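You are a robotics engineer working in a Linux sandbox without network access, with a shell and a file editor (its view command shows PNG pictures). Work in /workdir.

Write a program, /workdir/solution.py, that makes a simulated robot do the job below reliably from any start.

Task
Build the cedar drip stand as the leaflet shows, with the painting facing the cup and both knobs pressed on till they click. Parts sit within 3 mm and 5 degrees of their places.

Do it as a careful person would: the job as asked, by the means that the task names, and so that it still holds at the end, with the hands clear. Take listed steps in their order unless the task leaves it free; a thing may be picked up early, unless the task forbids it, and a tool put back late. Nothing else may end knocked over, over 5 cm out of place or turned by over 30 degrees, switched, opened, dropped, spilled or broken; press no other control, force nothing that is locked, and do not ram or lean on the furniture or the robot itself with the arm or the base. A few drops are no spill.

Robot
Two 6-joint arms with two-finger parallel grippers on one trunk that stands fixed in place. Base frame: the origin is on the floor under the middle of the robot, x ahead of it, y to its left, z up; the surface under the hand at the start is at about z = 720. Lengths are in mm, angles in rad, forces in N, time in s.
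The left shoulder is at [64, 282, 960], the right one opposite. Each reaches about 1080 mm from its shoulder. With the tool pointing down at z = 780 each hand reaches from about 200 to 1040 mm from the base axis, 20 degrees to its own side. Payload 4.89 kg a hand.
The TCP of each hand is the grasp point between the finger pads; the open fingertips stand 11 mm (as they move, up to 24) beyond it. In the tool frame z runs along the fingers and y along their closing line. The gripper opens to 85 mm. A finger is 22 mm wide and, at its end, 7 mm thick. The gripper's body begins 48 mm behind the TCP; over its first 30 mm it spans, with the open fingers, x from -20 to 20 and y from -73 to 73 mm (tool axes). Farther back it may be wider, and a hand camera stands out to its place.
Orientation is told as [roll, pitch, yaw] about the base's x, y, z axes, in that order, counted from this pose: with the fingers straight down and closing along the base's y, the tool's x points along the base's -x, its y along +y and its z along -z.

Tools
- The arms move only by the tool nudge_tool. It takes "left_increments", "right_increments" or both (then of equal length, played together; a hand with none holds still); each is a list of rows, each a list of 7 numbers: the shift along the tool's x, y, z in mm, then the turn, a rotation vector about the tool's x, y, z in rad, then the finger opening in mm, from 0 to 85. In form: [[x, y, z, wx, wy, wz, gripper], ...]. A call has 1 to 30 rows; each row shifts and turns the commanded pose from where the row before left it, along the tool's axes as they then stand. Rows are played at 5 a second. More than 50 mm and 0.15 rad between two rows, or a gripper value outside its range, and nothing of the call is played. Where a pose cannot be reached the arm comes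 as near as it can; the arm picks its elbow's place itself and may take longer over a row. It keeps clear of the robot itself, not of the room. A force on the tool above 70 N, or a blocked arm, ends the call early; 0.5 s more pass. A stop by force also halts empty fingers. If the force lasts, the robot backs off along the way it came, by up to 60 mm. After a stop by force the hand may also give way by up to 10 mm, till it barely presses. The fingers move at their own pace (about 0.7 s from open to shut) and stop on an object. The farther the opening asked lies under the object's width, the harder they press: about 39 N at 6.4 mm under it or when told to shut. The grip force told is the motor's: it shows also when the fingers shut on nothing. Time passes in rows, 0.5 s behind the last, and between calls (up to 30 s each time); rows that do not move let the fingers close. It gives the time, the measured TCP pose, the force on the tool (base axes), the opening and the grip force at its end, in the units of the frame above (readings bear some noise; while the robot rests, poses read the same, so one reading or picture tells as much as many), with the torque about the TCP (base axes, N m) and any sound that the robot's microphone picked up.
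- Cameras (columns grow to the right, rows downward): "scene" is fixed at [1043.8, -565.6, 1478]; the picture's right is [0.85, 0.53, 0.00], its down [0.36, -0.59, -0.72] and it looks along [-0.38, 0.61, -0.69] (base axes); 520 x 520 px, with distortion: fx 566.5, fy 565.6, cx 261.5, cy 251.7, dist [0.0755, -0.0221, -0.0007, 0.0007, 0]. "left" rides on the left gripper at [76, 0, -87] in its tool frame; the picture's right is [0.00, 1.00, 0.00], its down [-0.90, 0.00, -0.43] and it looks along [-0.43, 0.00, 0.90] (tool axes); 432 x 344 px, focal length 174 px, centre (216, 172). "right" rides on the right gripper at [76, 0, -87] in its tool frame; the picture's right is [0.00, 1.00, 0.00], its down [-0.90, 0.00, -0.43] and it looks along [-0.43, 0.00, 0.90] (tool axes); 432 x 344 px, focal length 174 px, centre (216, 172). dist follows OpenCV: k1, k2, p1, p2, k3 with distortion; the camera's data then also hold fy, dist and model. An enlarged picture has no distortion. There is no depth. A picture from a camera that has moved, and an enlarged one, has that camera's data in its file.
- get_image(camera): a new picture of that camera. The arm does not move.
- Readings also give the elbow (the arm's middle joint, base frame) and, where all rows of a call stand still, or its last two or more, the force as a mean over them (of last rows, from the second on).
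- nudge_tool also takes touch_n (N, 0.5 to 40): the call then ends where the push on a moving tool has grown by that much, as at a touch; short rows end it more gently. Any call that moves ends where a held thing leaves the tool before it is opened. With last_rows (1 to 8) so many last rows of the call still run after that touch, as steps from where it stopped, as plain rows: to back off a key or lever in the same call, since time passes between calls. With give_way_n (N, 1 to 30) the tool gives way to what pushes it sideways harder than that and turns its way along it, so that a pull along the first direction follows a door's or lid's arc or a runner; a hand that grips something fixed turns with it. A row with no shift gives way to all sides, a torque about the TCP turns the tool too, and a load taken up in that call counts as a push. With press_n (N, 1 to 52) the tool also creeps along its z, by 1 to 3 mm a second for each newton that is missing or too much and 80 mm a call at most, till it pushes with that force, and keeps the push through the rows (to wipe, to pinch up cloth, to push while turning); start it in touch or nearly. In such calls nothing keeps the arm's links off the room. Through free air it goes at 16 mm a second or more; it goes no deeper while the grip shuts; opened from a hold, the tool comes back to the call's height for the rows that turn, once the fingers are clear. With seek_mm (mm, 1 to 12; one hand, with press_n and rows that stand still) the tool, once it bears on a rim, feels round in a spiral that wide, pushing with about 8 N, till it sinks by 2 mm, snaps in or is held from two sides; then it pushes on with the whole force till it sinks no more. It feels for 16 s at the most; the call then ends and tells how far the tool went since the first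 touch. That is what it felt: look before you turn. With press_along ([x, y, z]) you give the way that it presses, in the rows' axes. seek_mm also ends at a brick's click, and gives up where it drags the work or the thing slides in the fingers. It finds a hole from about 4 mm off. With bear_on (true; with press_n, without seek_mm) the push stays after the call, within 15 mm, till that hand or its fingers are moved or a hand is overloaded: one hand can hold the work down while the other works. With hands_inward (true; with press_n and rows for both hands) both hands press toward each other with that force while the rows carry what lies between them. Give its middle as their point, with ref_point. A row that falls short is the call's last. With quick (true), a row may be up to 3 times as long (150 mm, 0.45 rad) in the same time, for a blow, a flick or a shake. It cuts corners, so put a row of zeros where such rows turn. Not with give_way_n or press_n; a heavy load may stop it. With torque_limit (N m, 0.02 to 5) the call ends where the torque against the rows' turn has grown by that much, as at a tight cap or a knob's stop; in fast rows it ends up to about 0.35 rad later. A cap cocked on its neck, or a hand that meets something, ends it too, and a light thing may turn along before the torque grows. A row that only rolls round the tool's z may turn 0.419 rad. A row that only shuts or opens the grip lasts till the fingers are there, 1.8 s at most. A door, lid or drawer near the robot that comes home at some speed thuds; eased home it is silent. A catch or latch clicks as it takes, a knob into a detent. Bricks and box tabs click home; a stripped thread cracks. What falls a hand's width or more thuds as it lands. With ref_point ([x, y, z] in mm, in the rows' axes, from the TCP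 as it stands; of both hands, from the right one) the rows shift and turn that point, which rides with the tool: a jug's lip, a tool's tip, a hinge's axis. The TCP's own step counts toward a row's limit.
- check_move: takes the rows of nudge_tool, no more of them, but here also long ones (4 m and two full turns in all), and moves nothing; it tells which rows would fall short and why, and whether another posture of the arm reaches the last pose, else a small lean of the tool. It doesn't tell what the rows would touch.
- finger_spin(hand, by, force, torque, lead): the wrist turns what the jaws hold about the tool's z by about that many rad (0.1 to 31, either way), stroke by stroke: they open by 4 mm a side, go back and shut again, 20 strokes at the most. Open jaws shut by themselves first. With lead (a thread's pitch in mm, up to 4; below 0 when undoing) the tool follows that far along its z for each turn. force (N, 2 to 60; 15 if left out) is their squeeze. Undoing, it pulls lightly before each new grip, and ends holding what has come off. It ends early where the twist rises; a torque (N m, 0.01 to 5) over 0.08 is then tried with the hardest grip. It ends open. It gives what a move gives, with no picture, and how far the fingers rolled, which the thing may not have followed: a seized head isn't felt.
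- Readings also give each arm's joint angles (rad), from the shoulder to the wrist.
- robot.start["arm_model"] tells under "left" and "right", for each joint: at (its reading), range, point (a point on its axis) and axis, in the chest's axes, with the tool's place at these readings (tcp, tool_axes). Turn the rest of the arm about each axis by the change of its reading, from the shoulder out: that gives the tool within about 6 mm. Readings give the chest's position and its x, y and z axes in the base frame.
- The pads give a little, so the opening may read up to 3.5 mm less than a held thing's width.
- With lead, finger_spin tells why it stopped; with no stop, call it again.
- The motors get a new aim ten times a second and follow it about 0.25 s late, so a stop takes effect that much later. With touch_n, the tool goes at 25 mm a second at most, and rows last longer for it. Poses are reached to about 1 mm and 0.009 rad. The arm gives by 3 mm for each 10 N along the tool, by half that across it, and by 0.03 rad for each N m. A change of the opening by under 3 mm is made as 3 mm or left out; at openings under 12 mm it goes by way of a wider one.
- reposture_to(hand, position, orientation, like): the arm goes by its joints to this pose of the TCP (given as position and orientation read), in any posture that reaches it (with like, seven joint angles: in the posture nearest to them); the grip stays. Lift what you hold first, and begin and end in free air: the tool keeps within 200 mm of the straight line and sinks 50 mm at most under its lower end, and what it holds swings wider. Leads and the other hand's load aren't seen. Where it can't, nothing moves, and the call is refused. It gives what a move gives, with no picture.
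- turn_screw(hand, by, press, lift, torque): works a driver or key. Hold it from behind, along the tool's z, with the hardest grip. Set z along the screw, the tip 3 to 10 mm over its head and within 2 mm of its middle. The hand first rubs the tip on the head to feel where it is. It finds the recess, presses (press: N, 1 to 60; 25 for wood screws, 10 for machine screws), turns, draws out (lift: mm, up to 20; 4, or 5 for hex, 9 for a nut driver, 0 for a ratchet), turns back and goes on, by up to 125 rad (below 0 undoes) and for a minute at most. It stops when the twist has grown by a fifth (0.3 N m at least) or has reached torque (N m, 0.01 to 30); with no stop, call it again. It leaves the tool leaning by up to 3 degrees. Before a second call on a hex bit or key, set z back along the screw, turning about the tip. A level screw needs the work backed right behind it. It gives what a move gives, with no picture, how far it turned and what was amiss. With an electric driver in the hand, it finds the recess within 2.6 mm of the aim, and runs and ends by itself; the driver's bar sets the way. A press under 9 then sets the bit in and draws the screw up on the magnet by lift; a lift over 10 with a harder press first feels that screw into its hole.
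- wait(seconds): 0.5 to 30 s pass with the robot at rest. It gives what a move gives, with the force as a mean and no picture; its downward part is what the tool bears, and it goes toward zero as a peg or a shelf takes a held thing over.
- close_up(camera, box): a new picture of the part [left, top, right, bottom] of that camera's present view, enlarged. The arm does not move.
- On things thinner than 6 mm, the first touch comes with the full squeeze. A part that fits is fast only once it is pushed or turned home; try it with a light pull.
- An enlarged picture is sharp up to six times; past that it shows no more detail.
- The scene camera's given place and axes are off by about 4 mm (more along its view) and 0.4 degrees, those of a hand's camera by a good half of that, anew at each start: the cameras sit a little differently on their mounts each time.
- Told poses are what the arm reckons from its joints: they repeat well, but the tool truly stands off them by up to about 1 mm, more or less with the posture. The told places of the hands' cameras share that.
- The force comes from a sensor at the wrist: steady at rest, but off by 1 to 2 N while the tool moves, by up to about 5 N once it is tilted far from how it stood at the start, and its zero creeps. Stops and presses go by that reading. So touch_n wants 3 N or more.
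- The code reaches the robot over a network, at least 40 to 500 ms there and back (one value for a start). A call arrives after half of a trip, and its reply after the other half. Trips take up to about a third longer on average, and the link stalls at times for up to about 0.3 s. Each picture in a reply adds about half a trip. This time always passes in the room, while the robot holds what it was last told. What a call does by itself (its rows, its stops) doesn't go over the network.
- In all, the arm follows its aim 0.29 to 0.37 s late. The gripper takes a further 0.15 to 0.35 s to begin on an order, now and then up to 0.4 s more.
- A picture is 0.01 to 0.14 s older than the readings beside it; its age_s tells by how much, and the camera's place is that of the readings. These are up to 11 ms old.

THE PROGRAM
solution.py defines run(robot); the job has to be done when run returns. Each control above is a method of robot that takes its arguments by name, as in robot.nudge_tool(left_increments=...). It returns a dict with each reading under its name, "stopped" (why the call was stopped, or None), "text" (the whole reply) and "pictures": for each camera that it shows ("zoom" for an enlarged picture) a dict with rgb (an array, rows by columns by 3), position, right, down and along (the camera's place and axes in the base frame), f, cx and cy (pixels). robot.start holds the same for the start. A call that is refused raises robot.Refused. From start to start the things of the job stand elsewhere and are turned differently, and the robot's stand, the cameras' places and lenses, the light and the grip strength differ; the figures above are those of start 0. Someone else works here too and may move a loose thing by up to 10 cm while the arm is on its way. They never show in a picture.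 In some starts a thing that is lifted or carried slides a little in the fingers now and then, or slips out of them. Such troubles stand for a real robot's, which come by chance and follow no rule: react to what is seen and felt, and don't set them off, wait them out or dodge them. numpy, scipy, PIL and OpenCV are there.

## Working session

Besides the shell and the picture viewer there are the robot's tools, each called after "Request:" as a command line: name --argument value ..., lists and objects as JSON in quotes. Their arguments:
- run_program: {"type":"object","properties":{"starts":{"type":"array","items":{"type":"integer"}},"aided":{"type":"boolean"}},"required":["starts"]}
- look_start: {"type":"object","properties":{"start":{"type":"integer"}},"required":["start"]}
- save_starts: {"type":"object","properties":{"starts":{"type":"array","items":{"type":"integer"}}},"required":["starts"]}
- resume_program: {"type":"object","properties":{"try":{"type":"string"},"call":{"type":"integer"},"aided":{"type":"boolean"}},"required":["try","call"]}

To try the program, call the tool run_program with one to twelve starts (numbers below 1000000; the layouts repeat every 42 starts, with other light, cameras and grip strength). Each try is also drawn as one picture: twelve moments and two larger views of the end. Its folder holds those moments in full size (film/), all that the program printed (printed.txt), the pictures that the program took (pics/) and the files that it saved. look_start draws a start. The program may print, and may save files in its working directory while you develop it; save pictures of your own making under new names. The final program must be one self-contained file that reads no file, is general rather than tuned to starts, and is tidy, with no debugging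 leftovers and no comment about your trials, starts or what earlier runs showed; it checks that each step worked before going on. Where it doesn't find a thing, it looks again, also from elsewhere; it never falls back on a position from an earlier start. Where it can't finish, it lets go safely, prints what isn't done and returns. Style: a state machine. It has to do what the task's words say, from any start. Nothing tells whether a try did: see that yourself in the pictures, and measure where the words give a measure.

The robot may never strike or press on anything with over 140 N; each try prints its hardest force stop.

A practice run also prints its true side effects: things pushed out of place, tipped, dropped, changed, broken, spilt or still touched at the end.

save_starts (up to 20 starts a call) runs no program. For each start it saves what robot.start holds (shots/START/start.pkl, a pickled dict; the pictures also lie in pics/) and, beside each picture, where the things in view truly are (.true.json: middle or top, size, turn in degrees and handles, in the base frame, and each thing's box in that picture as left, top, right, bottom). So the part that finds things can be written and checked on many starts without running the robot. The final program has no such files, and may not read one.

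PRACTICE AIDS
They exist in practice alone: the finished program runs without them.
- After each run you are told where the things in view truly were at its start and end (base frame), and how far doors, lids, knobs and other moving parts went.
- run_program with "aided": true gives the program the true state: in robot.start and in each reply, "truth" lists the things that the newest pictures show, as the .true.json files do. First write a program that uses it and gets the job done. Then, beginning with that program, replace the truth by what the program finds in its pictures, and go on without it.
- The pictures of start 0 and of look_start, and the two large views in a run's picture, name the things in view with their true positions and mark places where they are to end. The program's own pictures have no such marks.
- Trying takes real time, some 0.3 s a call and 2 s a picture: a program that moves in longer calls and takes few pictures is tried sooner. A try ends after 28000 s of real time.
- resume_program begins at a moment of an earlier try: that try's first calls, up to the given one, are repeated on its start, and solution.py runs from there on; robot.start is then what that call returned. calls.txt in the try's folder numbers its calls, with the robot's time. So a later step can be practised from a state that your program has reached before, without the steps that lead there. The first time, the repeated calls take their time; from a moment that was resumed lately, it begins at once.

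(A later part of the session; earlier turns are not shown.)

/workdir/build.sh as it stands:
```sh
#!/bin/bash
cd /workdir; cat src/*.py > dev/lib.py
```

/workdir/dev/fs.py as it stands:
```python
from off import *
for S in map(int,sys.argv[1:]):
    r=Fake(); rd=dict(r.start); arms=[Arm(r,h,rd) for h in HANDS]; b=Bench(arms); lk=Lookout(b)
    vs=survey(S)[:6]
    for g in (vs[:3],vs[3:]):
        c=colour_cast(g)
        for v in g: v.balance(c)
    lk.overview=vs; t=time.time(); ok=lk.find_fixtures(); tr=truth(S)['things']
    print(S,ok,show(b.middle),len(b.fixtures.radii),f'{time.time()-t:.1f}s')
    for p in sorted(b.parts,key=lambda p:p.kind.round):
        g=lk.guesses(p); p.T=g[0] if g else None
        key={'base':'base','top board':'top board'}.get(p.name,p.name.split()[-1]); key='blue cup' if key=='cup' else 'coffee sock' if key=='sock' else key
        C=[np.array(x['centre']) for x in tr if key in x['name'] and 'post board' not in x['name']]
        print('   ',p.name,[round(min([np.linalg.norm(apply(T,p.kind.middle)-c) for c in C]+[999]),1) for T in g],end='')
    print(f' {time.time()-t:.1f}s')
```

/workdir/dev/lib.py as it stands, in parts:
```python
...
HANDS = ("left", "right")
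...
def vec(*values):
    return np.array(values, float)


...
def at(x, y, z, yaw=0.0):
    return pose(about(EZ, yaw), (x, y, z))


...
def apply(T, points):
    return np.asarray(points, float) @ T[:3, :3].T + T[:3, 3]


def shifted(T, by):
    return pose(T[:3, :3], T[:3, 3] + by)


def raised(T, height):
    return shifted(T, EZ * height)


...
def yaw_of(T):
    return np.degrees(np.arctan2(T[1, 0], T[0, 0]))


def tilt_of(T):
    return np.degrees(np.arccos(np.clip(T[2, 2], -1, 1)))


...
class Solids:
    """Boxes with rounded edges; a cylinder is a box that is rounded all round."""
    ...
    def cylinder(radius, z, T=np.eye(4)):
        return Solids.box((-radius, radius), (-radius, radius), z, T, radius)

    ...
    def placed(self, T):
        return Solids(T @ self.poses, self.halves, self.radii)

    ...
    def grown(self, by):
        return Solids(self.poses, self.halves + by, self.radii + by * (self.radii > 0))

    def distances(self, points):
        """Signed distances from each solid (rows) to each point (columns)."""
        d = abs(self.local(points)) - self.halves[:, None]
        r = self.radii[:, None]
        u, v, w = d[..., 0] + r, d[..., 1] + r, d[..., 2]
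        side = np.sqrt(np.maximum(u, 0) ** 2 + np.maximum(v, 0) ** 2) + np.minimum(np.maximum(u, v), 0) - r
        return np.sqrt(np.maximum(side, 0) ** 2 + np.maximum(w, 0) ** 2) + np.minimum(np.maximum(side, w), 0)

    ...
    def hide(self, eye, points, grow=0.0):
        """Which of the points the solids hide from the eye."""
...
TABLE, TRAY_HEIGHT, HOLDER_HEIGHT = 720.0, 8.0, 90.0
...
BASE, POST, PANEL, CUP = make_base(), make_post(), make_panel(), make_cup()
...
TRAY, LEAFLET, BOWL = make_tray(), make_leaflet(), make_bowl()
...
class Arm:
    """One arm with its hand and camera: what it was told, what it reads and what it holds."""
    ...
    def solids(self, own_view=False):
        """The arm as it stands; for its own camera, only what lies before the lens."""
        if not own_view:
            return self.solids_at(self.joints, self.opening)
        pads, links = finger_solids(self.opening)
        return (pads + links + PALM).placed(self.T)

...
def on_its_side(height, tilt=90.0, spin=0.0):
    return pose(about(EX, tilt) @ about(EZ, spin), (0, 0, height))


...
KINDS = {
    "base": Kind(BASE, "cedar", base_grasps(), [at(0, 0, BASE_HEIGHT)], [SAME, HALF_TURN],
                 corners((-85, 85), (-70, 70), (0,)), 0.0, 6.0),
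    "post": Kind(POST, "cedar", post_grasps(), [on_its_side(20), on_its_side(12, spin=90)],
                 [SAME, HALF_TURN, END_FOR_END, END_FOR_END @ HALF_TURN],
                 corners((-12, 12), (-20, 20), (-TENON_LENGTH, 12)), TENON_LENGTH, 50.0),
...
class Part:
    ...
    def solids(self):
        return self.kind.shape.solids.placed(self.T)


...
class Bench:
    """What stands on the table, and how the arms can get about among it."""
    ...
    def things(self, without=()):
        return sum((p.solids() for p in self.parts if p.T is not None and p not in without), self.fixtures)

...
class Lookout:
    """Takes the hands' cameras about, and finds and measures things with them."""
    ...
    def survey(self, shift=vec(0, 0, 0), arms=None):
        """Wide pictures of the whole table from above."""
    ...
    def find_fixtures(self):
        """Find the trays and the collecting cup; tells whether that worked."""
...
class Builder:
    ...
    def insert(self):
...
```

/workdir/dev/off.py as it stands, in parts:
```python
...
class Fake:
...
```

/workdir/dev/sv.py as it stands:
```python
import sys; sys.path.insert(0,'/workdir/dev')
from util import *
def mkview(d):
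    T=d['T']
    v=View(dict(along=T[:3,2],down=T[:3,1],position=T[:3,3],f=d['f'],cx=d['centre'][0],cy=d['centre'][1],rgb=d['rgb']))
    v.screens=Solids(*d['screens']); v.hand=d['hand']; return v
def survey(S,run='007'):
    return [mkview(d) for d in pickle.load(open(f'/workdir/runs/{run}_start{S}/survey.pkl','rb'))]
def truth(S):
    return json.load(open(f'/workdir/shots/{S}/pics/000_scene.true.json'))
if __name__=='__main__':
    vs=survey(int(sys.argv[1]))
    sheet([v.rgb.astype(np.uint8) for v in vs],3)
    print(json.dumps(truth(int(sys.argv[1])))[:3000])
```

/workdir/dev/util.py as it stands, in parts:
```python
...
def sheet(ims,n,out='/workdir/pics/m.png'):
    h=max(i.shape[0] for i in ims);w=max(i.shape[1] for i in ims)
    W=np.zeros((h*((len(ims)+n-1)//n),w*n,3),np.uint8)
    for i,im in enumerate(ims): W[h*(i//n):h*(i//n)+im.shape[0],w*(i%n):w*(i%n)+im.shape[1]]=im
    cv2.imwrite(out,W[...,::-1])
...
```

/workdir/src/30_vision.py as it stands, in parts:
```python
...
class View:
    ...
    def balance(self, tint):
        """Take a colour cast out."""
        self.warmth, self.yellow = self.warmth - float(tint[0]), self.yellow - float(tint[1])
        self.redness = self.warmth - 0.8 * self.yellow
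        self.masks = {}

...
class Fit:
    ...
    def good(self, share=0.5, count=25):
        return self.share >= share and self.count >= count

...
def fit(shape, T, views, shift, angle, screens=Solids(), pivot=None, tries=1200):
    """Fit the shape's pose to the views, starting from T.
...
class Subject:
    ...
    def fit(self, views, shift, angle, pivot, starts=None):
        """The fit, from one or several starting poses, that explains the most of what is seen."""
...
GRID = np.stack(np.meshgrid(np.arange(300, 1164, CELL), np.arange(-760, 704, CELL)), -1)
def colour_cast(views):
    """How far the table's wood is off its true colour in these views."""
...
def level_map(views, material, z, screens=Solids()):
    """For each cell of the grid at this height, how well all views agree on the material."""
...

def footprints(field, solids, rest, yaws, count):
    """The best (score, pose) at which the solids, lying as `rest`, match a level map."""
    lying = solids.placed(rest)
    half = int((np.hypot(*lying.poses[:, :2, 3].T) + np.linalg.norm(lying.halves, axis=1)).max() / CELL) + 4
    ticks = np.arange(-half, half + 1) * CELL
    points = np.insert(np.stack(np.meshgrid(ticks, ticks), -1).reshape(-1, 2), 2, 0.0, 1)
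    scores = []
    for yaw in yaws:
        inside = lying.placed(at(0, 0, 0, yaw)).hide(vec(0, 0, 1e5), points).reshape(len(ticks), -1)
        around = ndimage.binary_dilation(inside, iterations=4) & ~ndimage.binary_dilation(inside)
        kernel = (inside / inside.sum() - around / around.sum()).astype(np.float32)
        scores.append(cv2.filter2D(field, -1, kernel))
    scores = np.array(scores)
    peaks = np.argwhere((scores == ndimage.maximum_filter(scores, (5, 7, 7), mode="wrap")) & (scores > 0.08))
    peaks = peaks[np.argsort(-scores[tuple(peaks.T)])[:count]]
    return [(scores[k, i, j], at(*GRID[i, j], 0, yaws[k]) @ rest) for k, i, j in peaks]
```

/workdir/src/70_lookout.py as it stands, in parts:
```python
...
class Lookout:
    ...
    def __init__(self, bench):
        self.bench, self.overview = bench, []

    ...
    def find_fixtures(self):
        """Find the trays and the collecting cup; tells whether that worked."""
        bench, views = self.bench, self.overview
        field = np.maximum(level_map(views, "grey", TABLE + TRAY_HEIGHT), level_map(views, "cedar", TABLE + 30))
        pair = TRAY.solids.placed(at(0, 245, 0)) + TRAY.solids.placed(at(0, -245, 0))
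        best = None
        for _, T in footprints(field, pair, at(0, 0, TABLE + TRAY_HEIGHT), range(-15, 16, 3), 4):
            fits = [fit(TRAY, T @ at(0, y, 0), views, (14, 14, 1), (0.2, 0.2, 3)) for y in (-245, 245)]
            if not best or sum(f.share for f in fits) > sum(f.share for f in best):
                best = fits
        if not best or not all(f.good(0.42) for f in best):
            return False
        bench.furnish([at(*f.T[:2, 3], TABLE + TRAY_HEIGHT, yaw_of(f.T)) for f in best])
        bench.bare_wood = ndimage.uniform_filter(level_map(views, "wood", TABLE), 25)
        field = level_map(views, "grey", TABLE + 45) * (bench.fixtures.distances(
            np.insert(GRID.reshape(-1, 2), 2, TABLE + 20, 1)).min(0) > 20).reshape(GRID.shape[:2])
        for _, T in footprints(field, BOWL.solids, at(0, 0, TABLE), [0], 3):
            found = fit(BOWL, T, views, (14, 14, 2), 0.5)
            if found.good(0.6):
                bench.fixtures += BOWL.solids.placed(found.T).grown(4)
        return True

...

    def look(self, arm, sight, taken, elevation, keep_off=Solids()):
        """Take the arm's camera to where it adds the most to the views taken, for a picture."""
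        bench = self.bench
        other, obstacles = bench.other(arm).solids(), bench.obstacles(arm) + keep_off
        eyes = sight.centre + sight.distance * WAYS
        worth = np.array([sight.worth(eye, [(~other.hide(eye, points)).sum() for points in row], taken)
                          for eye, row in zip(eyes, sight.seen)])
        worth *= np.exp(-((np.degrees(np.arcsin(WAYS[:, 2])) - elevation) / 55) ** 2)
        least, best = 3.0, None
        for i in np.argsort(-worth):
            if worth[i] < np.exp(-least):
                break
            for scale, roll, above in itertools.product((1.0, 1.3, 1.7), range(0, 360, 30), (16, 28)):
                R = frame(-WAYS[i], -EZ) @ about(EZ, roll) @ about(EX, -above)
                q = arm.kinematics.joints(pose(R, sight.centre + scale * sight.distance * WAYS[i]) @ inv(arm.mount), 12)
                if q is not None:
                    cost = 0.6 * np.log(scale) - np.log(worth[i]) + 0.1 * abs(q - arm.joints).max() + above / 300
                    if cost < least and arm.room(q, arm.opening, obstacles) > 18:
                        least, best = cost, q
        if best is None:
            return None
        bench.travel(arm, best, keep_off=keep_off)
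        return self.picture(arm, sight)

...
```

```bash
cd /workdir && python - <<'EOF'
p='src/70_lookout.py'; s=open(p).read()
old=s[s.index('        bench.bare_wood = '):s.index('    def look(self, arm')]
s=s.replace(old,'''        wood = level_map(views, "wood", TABLE)
        away = bench.fixtures.distances(np.insert(GRID.reshape(-1, 2), 2, TABLE + 5, 1)).min(0).reshape(wood.shape)
        patches = ndimage.label(ndimage.binary_opening(wood > 0.6, iterations=3))[0]
        cells = np.argwhere(np.isin(patches, patches[(away < 40) & (patches > 0)]))[:, ::-1]
        self.table = cv2.fillConvexPoly(np.zeros_like(wood), cv2.convexHull(cells.astype(np.int32)), 1.0) > 0
        bench.bare_wood = ndimage.uniform_filter(wood, 25) * self.table
        field = level_map(views, "grey", TABLE + 48) * (away > 20)
        rim = Solids.cylinder(50, (0, 50))
        for _, T in footprints(field, rim, at(0, 0, TABLE), [0], ndimage.binary_dilation(self.table, iterations=12), 4):
            found = fit(BOWL, T, views, (16, 16, 2), 0.5)
            if found.good(0.55):
                bench.fixtures += BOWL.solids.placed(found.T).grown(4)
        return True

    def guesses(self, part):
        """Poses in which the part may lie, by the wide pictures, the likeliest first."""
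        bench, kind, views = self.bench, part.kind, self.overview
        others = bench.things([part])
        if kind is KINDS["panel"]:
            return [bench.trays[0] @ at(-60, 70, 0, 180)]
        if kind is KINDS["sock"]:
            return [bench.trays[1] @ at(-90, -65, HOLDER_HEIGHT, 180)]
        found = []
        for rest in kind.rests:
            lying = shifted(rest, vec(0, 0, TABLE + 4) - apply(rest, kind.middle) * (1, 1, 0))
            yaws = [0] if kind.round and tilt_of(rest) < 1 else range(0, 360, 30 if kind.round else 8)
            for T in [lying] if kind.round else [lying, raised(lying, 14)]:
                level = apply(T, kind.middle)[2] if kind.round else apply(T, kind.corners)[:, 2].max() - 4
                field = level_map(views, kind.colour, level, others.grown(-2))
                found += footprints(field, kind.shape.solids, T, yaws, self.table, 30)
        solid = others + bench.bounds
        found = [pair for pair in found if solid.distances(apply(pair[1], kind.middle[None])).min() > 3]
        found = sorted(found, key=lambda pair: -pair[0])[:14]
        if kind is not KINDS["knob"]:
            fits = [(score, fit(kind.shape, T, views, 8.0, 4.0, others, kind.middle)) for score, T in found]
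            found = sorted(((score + f.share, f.T) for score, f in fits if f.good(0.4)), key=lambda pair: -pair[0])
        poses = []
        for _, T in found:
            if all(np.linalg.norm(apply(T, kind.middle) - apply(P, kind.middle)) > 22 for P in poses):
                poses.append(T)
        return poses[:4]

''')
s=s.replace("range(-15, 16, 3), 4):","range(-15, 16, 3), True, 4):")
s=s.replace("self.bench, self.overview = bench, []","self.bench, self.overview, self.table = bench, [], None")
open(p,'w').write(s)
p='src/30_vision.py'; s=open(p).read()
s=s.replace("def footprints(field, solids, rest, yaws, count):","def footprints(field, solids, rest, yaws, region, count):")
old=s[s.index('    points = np.insert(np.stack(np.meshgrid(ticks'):]
s=s.replace(old,'''    points = np.insert(np.stack(np.meshgrid(ticks, ticks), -1).reshape(-1, 2), 2, 0.0, 1)
    inside = lying.hide(vec(0, 0, 1e5), points).reshape(len(ticks), -1)
    around = ndimage.binary_dilation(inside, iterations=4) & ~ndimage.binary_dilation(inside)
    kernel = (inside / inside.sum() - around / around.sum()).astype(np.float32)
    turned = [cv2.warpAffine(kernel, cv2.getRotationMatrix2D((half, half), -yaw, 1), kernel.shape) for yaw in yaws]
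    scores = np.array([cv2.filter2D(field, -1, k) * region for k in turned])
    highest = np.array([cv2.dilate(layer, np.ones((7, 7))) for layer in scores])
    highest = np.maximum(highest, np.maximum(np.roll(highest, 1, 0), np.roll(highest, -1, 0)))
    peaks = np.argwhere((scores == highest) & (scores > 0.08))
    peaks = peaks[np.argsort(-scores[tuple(peaks.T)])[:count]]
    return [(scores[k, i, j], at(*GRID[i, j], 0, yaws[k]) @ rest) for k, i, j in peaks]
''')
open(p,'w').write(s)
EOF
./build.sh; cd dev; sed -i 's/\[round(min(\(.*\)),1) for T in g\]/[int(min(\1)) for T in g]/' fs.py; python fs.py 1 2 3 6 7 9 11 13 17 19
```

```text
1 True [698.24  81.3  720.  ] yaw 0.74 z [  0.   0. 100.] 11 1.5s
    base [0, 257]    first post [0, 0]    second post [0, 773]    panel [0]    top board [0]    sock [0]    cup [311, 5, 856]    first knob [2, 8, 590, 603]    second knob [8, 590, 603, 565] 18.2s
2 True [ 778.25 -118.56  720.  ] yaw -0.72 z [  0.   0. 100.] 11 1.1s
    base [1, 242]    first post [1]    second post []    panel [1]    top board [1, 488]    sock [1]    cup [1, 638]    first knob [11, 5, 580, 180]    second knob [5, 580, 180, 781] 18.1s
3 True [778.98  21.63 720.  ] yaw -0.43 z [  0.   0. 100.] 11 1.2s
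    base [0, 242]    first post [6, 7]    second post [6, 585]    panel [0]    top board [1, 565, 474]    sock [0]    cup [4, 604]    first knob [3, 11, 336, 328]    second knob [11, 336, 328, 127] 17.9s
6 True [792.38  25.33 720.  ] yaw -1.57 z [  0.   0. 100.] 11 1.2s
    base [0, 240]    first post [0]    second post [0]    panel [0]    top board [0]    sock [1]    cup [2, 682, 305]    first knob [3, 9, 397, 440]    second knob [9, 397, 440, 448] 18.9s
7 True [834.4 -66.8 720. ] yaw -0.05 z [  0.   0. 100.] 11 1.2s
    base [3, 240]    first post [4, 2]    second post [2]    panel [2]    top board [3, 241]    sock [2]    cup [2, 597, 244]    first knob [4, 9, 342, 349]    second knob [9, 342, 349, 448] 20.0s
9 True [780.48  31.06 720.  ] yaw -0.92 z [  0.   0. 100.] 11 1.3s
    base [1, 263]    first post [4, 9]    second post [10]    panel [1]    top board [2, 469, 562]    sock [1]    cup [0, 221]    first knob [4, 8, 93, 272]    second knob [8, 93, 272, 490] 18.3s
11 True [755.65  27.63 720.  ] yaw 2.24 z [  0.   0. 100.] 11 1.1s
    base [0, 240]    first post [1, 8]    second post [8, 407]    panel [1]    top board [2]    sock [0]    cup [3, 350]    first knob [2, 7, 675, 719]    second knob [7, 675, 719, 431] 18.0s
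13 True [ 680.54 -116.91  720.  ] yaw 1.37 z [  0.   0. 100.] 11 1.1s
    base [1, 242]    first post [0]    second post [1, 387]    panel [0]    top board [1, 481]    sock [1]    cup [638, 260, 280, 12]    first knob [2, 9, 494, 756]    second knob [9, 494, 756, 554] 14.2s
17 True [ 690.99 -122.75  720.  ] yaw -0.69 z [  0.   0. 100.] 10 1.1s
    base [0, 259]    first post [0, 1]    second post [1]    panel [0]    top board [1, 473, 39]    sock [0]    cup [729, 334, 326, 4]    first knob [8, 2, 491, 689]    second knob [2, 491, 689, 637] 16.3s
19 True [ 735.35 -115.19  720.  ] yaw -0.11 z [  0.   0. 100.] 11 1.3s
    base [1, 249]    first post [0, 739, 772, 840]    second post [0, 782, 841, 640]    panel [0]    top board [1]    sock [1]    cup [0, 108, 102]    first knob [2, 480, 5, 497]    second knob [480, 5, 497, 482] 17.4s
```

```bash
cd /workdir/dev; cat > fs2.py <<'EOF'
from off import *
ims=[]
for S,names in ((2,['first post']),(13,['cup']),(17,['cup']),(1,['cup'])):
    r=Fake(); rd=dict(r.start); arms=[Arm(r,h,rd) for h in HANDS]; b=Bench(arms); lk=Lookout(b)
    vs=survey(S)[:6]
    for g in (vs[:3],vs[3:]):
        c=colour_cast(g)
        for v in g: v.balance(c)
    lk.overview=vs; lk.find_fixtures()
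    if S==2:
        f=level_map(vs,'cedar',776,b.fixtures.grown(-2))
        for sc,T in footprints(f,POST.solids,on_its_side(20+736),range(0,360,8),lk.table,10): print(round(sc,2),apply(T,vec(0,0,84)),yaw_of(T),fit(POST,T,vs,8.,4.,b.fixtures,vec(0,0,84)).share)
        print([t['centre'] for t in truth(S)['things'] if 'grooved' in t['name']])
    else:
        f=level_map(vs,'enamel',753,b.fixtures.grown(-2)); print([t['centre'] for t in truth(S)['things'] if 'blue' in t['name']])
        print([(round(sc,2),T[:2,3]) for sc,T in footprints(f,CUP.solids,at(0,0,724),[0],lk.table,6)])
    ims.append(cv2.resize(np.dstack([f*255,f*255,np.maximum(f*255,~lk.table*90)]).clip(0,255).astype(np.uint8)[::-1],None,fx=2,fy=2))
sheet(ims,4)
EOF
python fs2.py
```

```text
0.81 [1160.  312.  756.] 0.0 0.3176238188261771
0.81 [1160.   44.  756.] 0.0 0.298717172359768
0.81 [1160.   80.  756.] 0.0 0.21397951576604085
0.81 [1160.  116.  756.] 0.0 0.21754878650377
0.81 [1160. -176.  756.] 0.0 0.27640416167549864
0.8 [1160. -384.  756.] 0.0 0.2705048616429895
0.8 [1160.  236.  756.] 0.0 0.3493300309332397
0.79 [538.14 687.8  756.  ] -176.00000000000003 0.47053106959783525
0.79 [1160. -116.  756.] 0.0 0.2829637441834794
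0.79 [1160.  -28.  756.] 0.0 0.2763381884858496
[[787.0, -445.0, 756.0], [788.0, -382.0, 756.0]]
[[556.0, 240.0, 757.0]]
[(np.float32(0.43), array([ 308., -336.])), (np.float32(0.35), array([304., 228.])), (np.float32(0.31), array([300., 340.])), (np.float32(0.29), array([552., 240.])), (np.float32(0.27), array([468.,  84.])), (np.float32(0.26), array([300., 308.]))]
[[620.0, 314.0, 749.0]]
[(np.float32(0.44), array([304., 232.])), (np.float32(0.36), array([300., 368.])), (np.float32(0.36), array([300., 344.])), (np.float32(0.35), array([620., 300.])), (np.float32(0.31), array([300., 308.])), (np.float32(0.3), array([488.,  76.]))]
[[580.0, 465.0, 753.0]]
[(np.float32(0.34), array([580., 464.])), (np.float32(0.31), array([304., 340.])), (np.float32(0.25), array([ 492., -120.])), (np.float32(0.25), array([ 308., -336.])), (np.float32(0.24), array([788., 324.])), (np.float32(0.23), array([ 308., -228.]))]
```

View /workdir/pics/m.png

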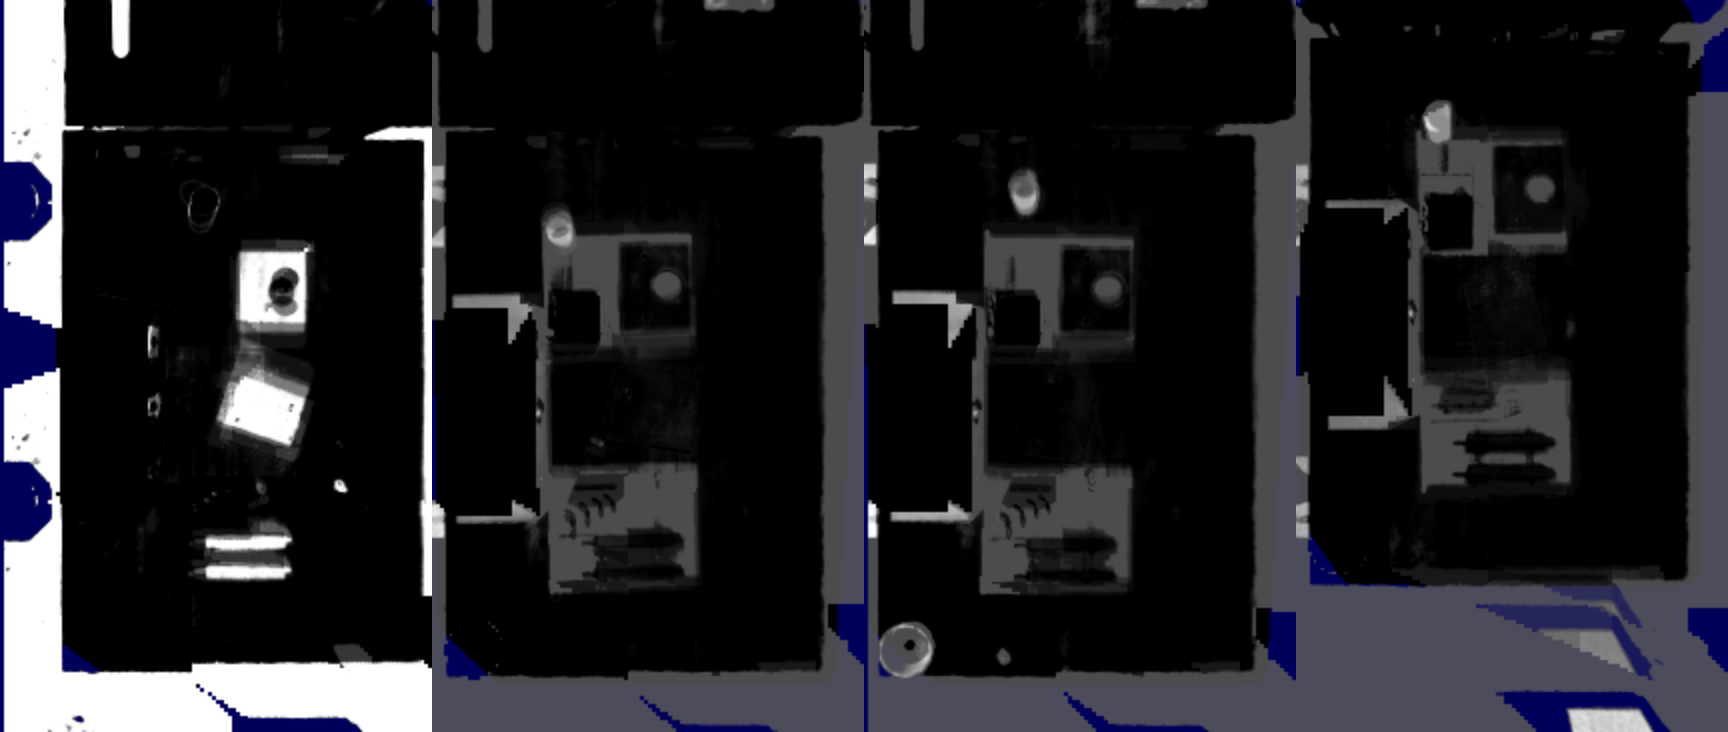

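```bash
cd /workdir; wc -l src/*.py dev/*.py; cat src/10_geometry.py src/20_shapes.py
```

```text
   194 src/10_geometry.py
   238 src/20_shapes.py
   263 src/30_vision.py
   285 src/40_arm.py
   168 src/50_parts.py
   276 src/60_bench.py
   191 src/70_lookout.py
   268 src/80_builder.py
    37 dev/calib.py
    21 dev/col.py
    20 dev/cs.py
    80 dev/debug.py
    20 dev/dims.py
    39 dev/dims2.py
    73 dev/dims3.py
    15 dev/fs.py
    18 dev/fs2.py
  1883 dev/lib.py
    22 dev/lv.py
    13 dev/m2.py
    17 dev/mounts.py
    25 dev/off.py
    31 dev/off2.py
    13 dev/off3.py
     8 dev/off4.py
     8 dev/padtest.py
    47 dev/probe2.py
    22 dev/probe3.py
    46 dev/probe_core.py
    20 dev/rect.py
    14 dev/sv.py
    30 dev/util.py
  4405 total
"""Builds the cedar drip stand: base, posts, panel, cup, top board, knobs, sock.

Every part is found by fitting its shape to the edges in the pictures. Grasps and
paths are picked with a model of the arms and of what stands on the table. A state
machine takes the leaflet's steps in order and checks each one before the next.
Poses are 4x4 matrices in the robot's base frame; lengths are in mm.
"""
import itertools

import cv2
import numpy as np
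from scipy import ndimage
from scipy.spatial.transform import Rotation

EX, EY, EZ = np.eye(3)
DOWN = np.diag([-1.0, 1.0, -1.0])
HANDS = ("left", "right")
RANDOM = np.random.default_rng(0)
rad = np.radians


class Setback(Exception):
    """A step did not go as it should; the state machine decides what follows."""


# ---------------------------------------------------------------- poses

def vec(*values):
    return np.array(values, float)


def unit(v):
    return v / np.maximum(np.linalg.norm(v, axis=-1, keepdims=True), 1e-9)


def turn(rotvec):
    return cv2.Rodrigues(np.asarray(rotvec, float))[0]


def turn_of(R):
    return Rotation.from_matrix(R).as_rotvec()


def about(axis, degrees):
    return turn(axis * rad(degrees))


def pose(R=None, p=(0, 0, 0)):
    T = np.eye(4)
    if R is not None:
        T[:3, :3] = R
    T[:3, 3] = p
    return T


def at(x, y, z, yaw=0.0):
    return pose(about(EZ, yaw), (x, y, z))


def inv(T):
    return pose(T[:3, :3].T, -T[:3, :3].T @ T[:3, 3])


def apply(T, points):
    return np.asarray(points, float) @ T[:3, :3].T + T[:3, 3]


def shifted(T, by):
    return pose(T[:3, :3], T[:3, 3] + by)


def raised(T, height):
    return shifted(T, EZ * height)


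def backed(T, distance):
    return shifted(T, -T[:3, 2] * distance)


def frame(z, y):
    """The rotation with this z axis whose y axis is nearest to the given one."""
    z = unit(np.asarray(z, float))
    x = unit(np.cross(y, z))
    return np.column_stack([x, np.cross(z, x), z])


def blend(A, B, share):
    R = A[:3, :3] @ turn(share * turn_of(A[:3, :3].T @ B[:3, :3]))
    return pose(R, A[:3, 3] + share * (B[:3, 3] - A[:3, 3]))


def gap(A, B):
    """Distance in mm and angle in degrees between two poses."""
    angle = np.linalg.norm(turn_of(A[:3, :3].T @ B[:3, :3]))
    return np.linalg.norm(A[:3, 3] - B[:3, 3]), np.degrees(angle)


def yaw_of(T):
    return np.degrees(np.arctan2(T[1, 0], T[0, 0]))


def tilt_of(T):
    return np.degrees(np.arccos(np.clip(T[2, 2], -1, 1)))


def wrap(degrees):
    return (degrees + 180.0) % 360.0 - 180.0


class Solids:
    """Boxes with rounded edges; a cylinder is a box that is rounded all round."""

    def __init__(self, poses=(), halves=(), radii=()):
        self.poses = np.array(poses, float).reshape(-1, 4, 4)
        self.halves = np.array(halves, float).reshape(-1, 3)
        self.radii = np.array(radii, float).reshape(-1)

    @staticmethod
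    def box(x, y, z, T=np.eye(4), radius=0.0):
        low, high = np.array([x, y, z], float).T
        return Solids([T @ pose(p=(low + high) / 2)], [abs(high - low) / 2], [radius])

    @staticmethod
    def cylinder(radius, z, T=np.eye(4)):
        return Solids.box((-radius, radius), (-radius, radius), z, T, radius)

    def __add__(self, other):
        return Solids(np.concatenate([self.poses, other.poses]),
                      np.concatenate([self.halves, other.halves]),
                      np.concatenate([self.radii, other.radii]))

    def placed(self, T):
        return Solids(T @ self.poses, self.halves, self.radii)

    def local(self, points):
        offsets = np.einsum("bi,bij->bj", self.poses[:, :3, 3], self.poses[:, :3, :3])
        return points @ self.poses[:, :3, :3] - offsets[:, None]

    def grown(self, by):
        return Solids(self.poses, self.halves + by, self.radii + by * (self.radii > 0))

    def distances(self, points):
        """Signed distances from each solid (rows) to each point (columns)."""
        d = abs(self.local(points)) - self.halves[:, None]
        r = self.radii[:, None]
        u, v, w = d[..., 0] + r, d[..., 1] + r, d[..., 2]
        side = np.sqrt(np.maximum(u, 0) ** 2 + np.maximum(v, 0) ** 2) + np.minimum(np.maximum(u, v), 0) - r
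        return np.sqrt(np.maximum(side, 0) ** 2 + np.maximum(w, 0) ** 2) + np.minimum(np.maximum(side, w), 0)

    def room(self, lining):
        """The least gap between the solids and these balls, as far as it is under 60 mm."""
        rough = self.distances(lining[::8, :3]) - lining[::8, 3]
        near = rough.min(1) < 160
        close = Solids(self.poses[near], self.halves[near], self.radii[near])
        return (close.distances(lining[:, :3]) - lining[:, 3]).min(initial=60.0)

    def hide(self, eye, points, grow=0.0):
        """Which of the points the solids hide from the eye."""
        if not len(self.radii) or not len(points):
            return np.zeros(len(points), bool)
        start = self.local(eye[None])
        way = self.local(points) - start
        way[abs(way) < 1e-6] = 1e-6
        half = np.maximum(self.halves + grow, 0.05)[:, None]
        a, b = (-half - start) / way, (half - start) / way
        enter, leave = np.minimum(a, b).max(2), np.maximum(a, b).min(2)
        round_ = self.radii > 0
        if round_.any():
            s, w = start[round_, :, :2], way[round_, :, :2]
            ww, sw = (w * w).sum(2), (s * w).sum(2)
            room = sw * sw - ww * ((s * s).sum(2) - half[round_, :, 0] ** 2)
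            root = np.sqrt(np.maximum(room, 0))
            enter[round_] = np.maximum(enter[round_], (-sw - root) / ww)
            leave[round_] = np.minimum(leave[round_], (-sw + root) / ww)
        return ((enter < leave) & (enter < 1) & (leave > 0)).any(0)


def balls(solids, size):
    """Balls (x, y, z, radius) of about this radius that line the solids."""
    found = []
    for T, half, radius in zip(solids.poses, solids.halves, solids.radii):
        r = min(size, half.min())
        ticks = [np.linspace(r - h, h - r, int(np.ceil(2 * (h - r) / (1.6 * size))) + 1) for h in half]
        grid = np.array(list(itertools.product(*ticks)))
        grid = grid[(abs(grid) > half - r - 1e-6).any(1)]
        if radius:
            spread = np.maximum(np.hypot(grid[:, 0], grid[:, 1]), 1e-6)
            grid[:, :2] *= (abs(grid[:, :2]).max(1) / spread)[:, None]
        found.append(np.column_stack([apply(T, grid), np.full(len(grid), r)]))
    return np.concatenate(found)


def moved_balls(T, B):
    return np.column_stack([apply(T, B[:, :3]), B[:, 3]])


# ---------------------------------------------------------------- shapes

class Shape:
    """A thing's edges, for the pictures, and its solids, for occlusion and clearance.

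    An edge sample holds a point, its tangent, the normal of the face that it borders
    and the direction from the edge into that face.
    """

    def __init__(self, material, step):
        self.material, self.step = material, step
        self.samples = np.zeros((0, 4, 3))
        self.lathes = []
        self.solids = Solids()
        self.screens = Solids()

    def add(self, points, tangents, normals, inwards):
        parts = np.broadcast_arrays(points, tangents, normals, inwards)
        self.samples = np.concatenate([self.samples, np.stack(parts, 1)])

    def line(self, a, b, normal, inward, step=None):
        a, b = np.asarray(a, float), np.asarray(b, float)
        n = max(2, int(np.linalg.norm(b - a) / (step or self.step)))
        self.add(a + np.outer((np.arange(n) + 0.7) / (n + 0.4), b - a), unit(b - a), normal, inward)

    def face(self, corners, normal, hole=False, step=None, end_step=None):
        corners = np.asarray(corners, float)
        for a, b in zip(corners, np.roll(corners, -1, 0)):
            inward = unit(np.cross(normal, b - a))
            if (inward @ (corners.mean(0) - a) < 0) != hole:
                inward = -inward
            self.line(a, b, normal, inward, end_step if end_step and a[2] == b[2] else step)

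    def rectangle(self, x, y, z, normal=EZ, **options):
        corners = [(x[0], y[0], z), (x[1], y[0], z), (x[1], y[1], z), (x[0], y[1], z)]
        self.face(corners, normal, **options)

    def block(self, x, y, z, bevel=0.0, without=(), solid=True, **options):
        """A box; `without` names faces to leave out, as (axis, side)."""
        spans = np.array([x, y, z], float) + vec(bevel, -bevel)
        for axis, side in itertools.product(range(3), range(2)):
            if (axis, side) not in without:
                corners = np.full((4, 3), spans[axis, side])
                corners[:, (axis + 1) % 3] = spans[(axis + 1) % 3, [0, 1, 1, 0]]
                corners[:, (axis + 2) % 3] = spans[(axis + 2) % 3, [0, 0, 1, 1]]
                self.face(corners, np.eye(3)[axis] * (2 * side - 1), **options)
        if solid:
            self.solid(Solids.box(x, y, z))

    def circle(self, radius, z, normal, inward, T=np.eye(4), step=None):
        """A circle about T's z axis; normal and inward are given as (radial, axial)."""
        n = max(12, int(2 * np.pi * radius / (step or self.step)))
        angles = np.arange(n) * 2 * np.pi / n
        out = np.column_stack([np.cos(angles), np.sin(angles), np.zeros(n)]) @ T[:3, :3].T
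        axis = T[:3, 2]
        self.add(T[:3, 3] + radius * out + z * axis, np.cross(axis, out),
                 unit(normal[0] * out + normal[1] * axis), unit(inward[0] * out + inward[1] * axis))

    def lathe(self, profile, T=np.eye(4), step=None):
        """A turned surface, from (radius, z) points that run upward; it shows its contour."""
        profile = np.asarray(profile, float)
        rows = []
        for a, b in zip(profile, profile[1:]):
            n = max(1, int(round(np.linalg.norm(b - a) / (step or self.step))))
            along = unit(b - a)
            rows += [[*(a + (b - a) * (i + 0.5) / n), along[1], -along[0]] for i in range(n)]
        self.lathes.append((T, np.array(rows)))

    def solid(self, solids, screen=True):
        self.solids += solids
        if screen:
            self.screens += solids

    def join(self, other, T):
        """Add another shape's edges and solids, placed at T."""
        samples = other.samples @ T[:3, :3].T
        samples[:, 0] += T[:3, 3]
        self.samples = np.concatenate([self.samples, samples])
        self.lathes += [(T @ own, rows) for own, rows in other.lathes]
        self.solids += other.solids.placed(T)
        self.screens += other.screens.placed(T)

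    def contours(self, eye):
        found = []
        for T, rows in self.lathes:
            e = apply(inv(T), eye)
            r, z, nr, nz = rows.T
            cosine = (nr * r + nz * (z - e[2])) / (nr * np.hypot(e[0], e[1]) + 1e-9)
            keep = abs(cosine) < 0.98
            for side in (1, -1):
                angle = np.arctan2(e[1], e[0]) + side * np.arccos(cosine[keep])
                out = np.column_stack([np.cos(angle), np.sin(angle), 0 * angle])
                points = out * r[keep, None] + np.outer(z[keep], EZ)
                normals = out * nr[keep, None] + np.outer(nz[keep], EZ)
                sight = unit(e - points)
                rest = np.stack([np.cross(sight, normals), sight, -normals], 1) @ T[:3, :3].T
                found.append(np.concatenate([apply(T, points)[:, None], rest], 1))
        return found

    def outline(self, eye):
        """The edge samples that can be seen from the eye, given in the shape's own frame."""
        samples = np.concatenate([self.samples] + self.contours(eye))
        samples = samples[(unit(eye - samples[:, 0]) * samples[:, 2]).sum(1) > 0.07]
        return samples[~self.screens.hide(eye, samples[:, 0] + 0.3 * samples[:, 3], -0.8)]


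POST_X, POST_Y, CUP_Y = 62.0, 20.0, -24.0
BASE_HEIGHT, RING_HEIGHT, RING_RADIUS = 20.0, 4.0, 31.0
POST_LENGTH, TENON_LENGTH, PIN_LENGTH = 160.0, 18.5, 27.0
TOP_THICKNESS, SOCK_HOLE_RADIUS = 14.0, 33.0
PANEL_HEIGHT, CUP_HEIGHT, KNOB_HEIGHT, SOCK_DEPTH = 120.0, 58.0, 32.0, 78.0
TABLE, TRAY_HEIGHT, HOLDER_HEIGHT = 720.0, 8.0, 90.0
HANDLE = pose(frame(-EY, EZ), (0, 0, 7))
SHEET = pose(about(EY, -30.0))


def make_base():
    """Origin in the middle of the top face; the mortises lie toward +y, the back."""
    s = Shape("cedar", 4.0)
    s.block((-85, 85), (-70, 70), (-BASE_HEIGHT, 0), without=[(2, 0)])
    for x in (-POST_X, POST_X):
        s.rectangle((x - 7.4, x + 7.4), (POST_Y - 12.4, POST_Y + 12.4), 0, hole=True, step=1.5)
    ring = at(0, CUP_Y, 0)
    s.circle(RING_RADIUS, RING_HEIGHT, (0, 1), (-1, 0), ring)
    s.circle(RING_RADIUS - 4.4, RING_HEIGHT, (0, 1), (1, 0), ring)
    s.solid(Solids.cylinder(RING_RADIUS, (0, RING_HEIGHT), ring), screen=False)
    return s


def make_post():
    """Origin in the middle of the lower shoulder, z up to the pin, the groove toward +x."""
    s = Shape("cedar", 5.0)
    body, tip = (0, POST_LENGTH), POST_LENGTH + PIN_LENGTH
    s.block((-12, 6), (-20, 20), body, bevel=0.3, end_step=1.5, without=[(0, 1)])
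    s.block((6, 12), (-20, -4), body, bevel=0.3, end_step=1.5, without=[(0, 0)])
    s.block((6, 12), (4, 20), body, bevel=0.3, end_step=1.5, without=[(0, 0)])
    s.block((-7, 7), (-12, 12), (1.7 - TENON_LENGTH, 0), step=1.2, without=[(2, 1), (2, 0)], solid=False)
    s.rectangle((-5.3, 5.3), (-10.3, 10.3), -TENON_LENGTH, -EZ, step=1.5)
    s.solid(Solids.box((-7, 7), (-12, 12), (-TENON_LENGTH, 0)))
    s.lathe([(5, POST_LENGTH), (5, tip - 1.7)], step=1.2)
    s.circle(3.3, tip, (0, 1), (-1, 0), step=1.2)
    s.circle(5, tip - 1.7, (1, 1), (-1, 1), step=1.2)
    s.solid(Solids.cylinder(5, (POST_LENGTH, tip)))
    return s


def make_panel():
    """Origin in the middle of the lower edge; the painting with its border faces -y."""
    s = Shape("any", 3.0)
    s.block((-55, 55), (-3, 3), (0, PANEL_HEIGHT), bevel=0.15)
    for inset in (3.8, 5.3):
        x, low, high = 55 - inset, inset, PANEL_HEIGHT - inset
        s.face([(-x, -3, low), (x, -3, low), (x, -3, high), (-x, -3, high)], -EY, step=6.0)
    return s


def make_cup():
    """Origin in the middle of the foot."""
    s = Shape("any", 2.0)
    s.lathe([(24.9, 3.5), (27.6, CUP_HEIGHT - 2)])
    s.circle(28.4, CUP_HEIGHT, (0.5, 1), (-1, 0))
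    s.circle(25.1, CUP_HEIGHT, (0, 1), (1, 0))
    s.circle(24.7, 2.3, (1, -0.05), (0, 1))
    s.solid(Solids.cylinder(26, (0, CUP_HEIGHT / 2)) + Solids.cylinder(28, (CUP_HEIGHT / 2, CUP_HEIGHT)), False)
    return s


def make_top():
    """Origin in the middle of the underside; the pin holes lie toward +y."""
    s = Shape("cedar", 4.0)
    z, r = (0, TOP_THICKNESS), SOCK_HOLE_RADIUS
    s.block((-85, 85), (-70, 70), z, solid=False)
    for level, up in zip(z, (-1, 1)):
        s.circle(r - 0.1, level, (0, up), (1, 0), at(0, CUP_Y, 0), 3.0)
        for x in (-POST_X, POST_X):
            s.circle(5.2, level, (0, up), (1, 0), at(x, POST_Y, 0), 1.0)
    s.solid(Solids.box((-85, -r), (-70, 70), z) + Solids.box((r, 85), (-70, 70), z)
            + Solids.box((-r, r), (CUP_Y + r, 70), z) + Solids.box((-r, r), (-70, CUP_Y - r), z))
    return s


def make_knob():
    """Origin in the mouth of the bore, z toward the ball."""
    s = Shape("dark", 1.0)
    angles = rad(np.arange(-25, 90, 5.0))
    s.lathe([(10.9, 0), (10.9, 14)])
    s.lathe(np.column_stack([11.5 * np.cos(angles), 20.5 + 11.5 * np.sin(angles)]))
    s.circle(10.9, 0, (1, 0), (0, 1))
    s.circle(10.9, 0, (0, -1), (-1, 0))
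    s.circle(4.9, 0, (0, -1), (1, 0))
    s.circle(10.9, 14, (1, 0), (0, -1), step=1.5)
    s.solid(Solids.cylinder(12, (0, KNOB_HEIGHT)), screen=False)
    s.screens += Solids.cylinder(11, (0, 25))
    return s


def make_sock():
    """Origin under the middle of the ring, the handle toward -y."""
    s = Shape("any", 2.0)
    s.circle(28, 4.2, (0, 1), (1, 0))
    s.circle(37.9, 3.2, (1, 1), (-1, 0))
    s.lathe([(7, 50), (7, 85)], HANDLE, 0.8)
    s.circle(6, 88.3, (1, 0), (0, -1), HANDLE, 1.0)
    s.solid(Solids.cylinder(38, (0, 6)) + Solids.cylinder(7, (46, 88), HANDLE)
            + Solids.cylinder(30, (-30, 0)) + Solids.cylinder(23, (-SOCK_DEPTH, -30)), screen=False)
    return s


def make_tray():
    """Origin in the middle of the top face; the lip is at the -x end."""
    s = Shape("grey", 8.0)
    s.block((-155, 155), (-120, 120), (-TRAY_HEIGHT, 0), without=[(2, 0), (0, 0)])
    s.block((-155, -147), (-120, 120), (0, 22), without=[(2, 0)])
    return s


def make_leaflet():
    """Origin in the middle of the sheet's foot; it faces +x and leans back on its prop."""
    s = Shape("any", 8.0)
    s.face(apply(SHEET, [(0, -210, 0), (0, 210, 0), (0, 210, 302), (0, -210, 302)]), SHEET[:3, 0])
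    s.solid(Solids.box((-4, 0), (-210, 210), (0, 304), SHEET))
    s.solid(Solids.box((-195, -70), (-210, 210), (0, 130)), screen=False)
    return s


def make_bowl():
    """The white collecting cup, which is only to be kept clear of."""
    s = Shape("any", 4.0)
    s.circle(50, 50, (0, 1), (-1, 0))
    s.solid(Solids.cylinder(52, (0, 50)))
    return s


BASE, POST, PANEL, CUP = make_base(), make_post(), make_panel(), make_cup()
TOP, KNOB, SOCK = make_top(), make_knob(), make_sock()
TRAY, LEAFLET, BOWL = make_tray(), make_leaflet(), make_bowl()
```

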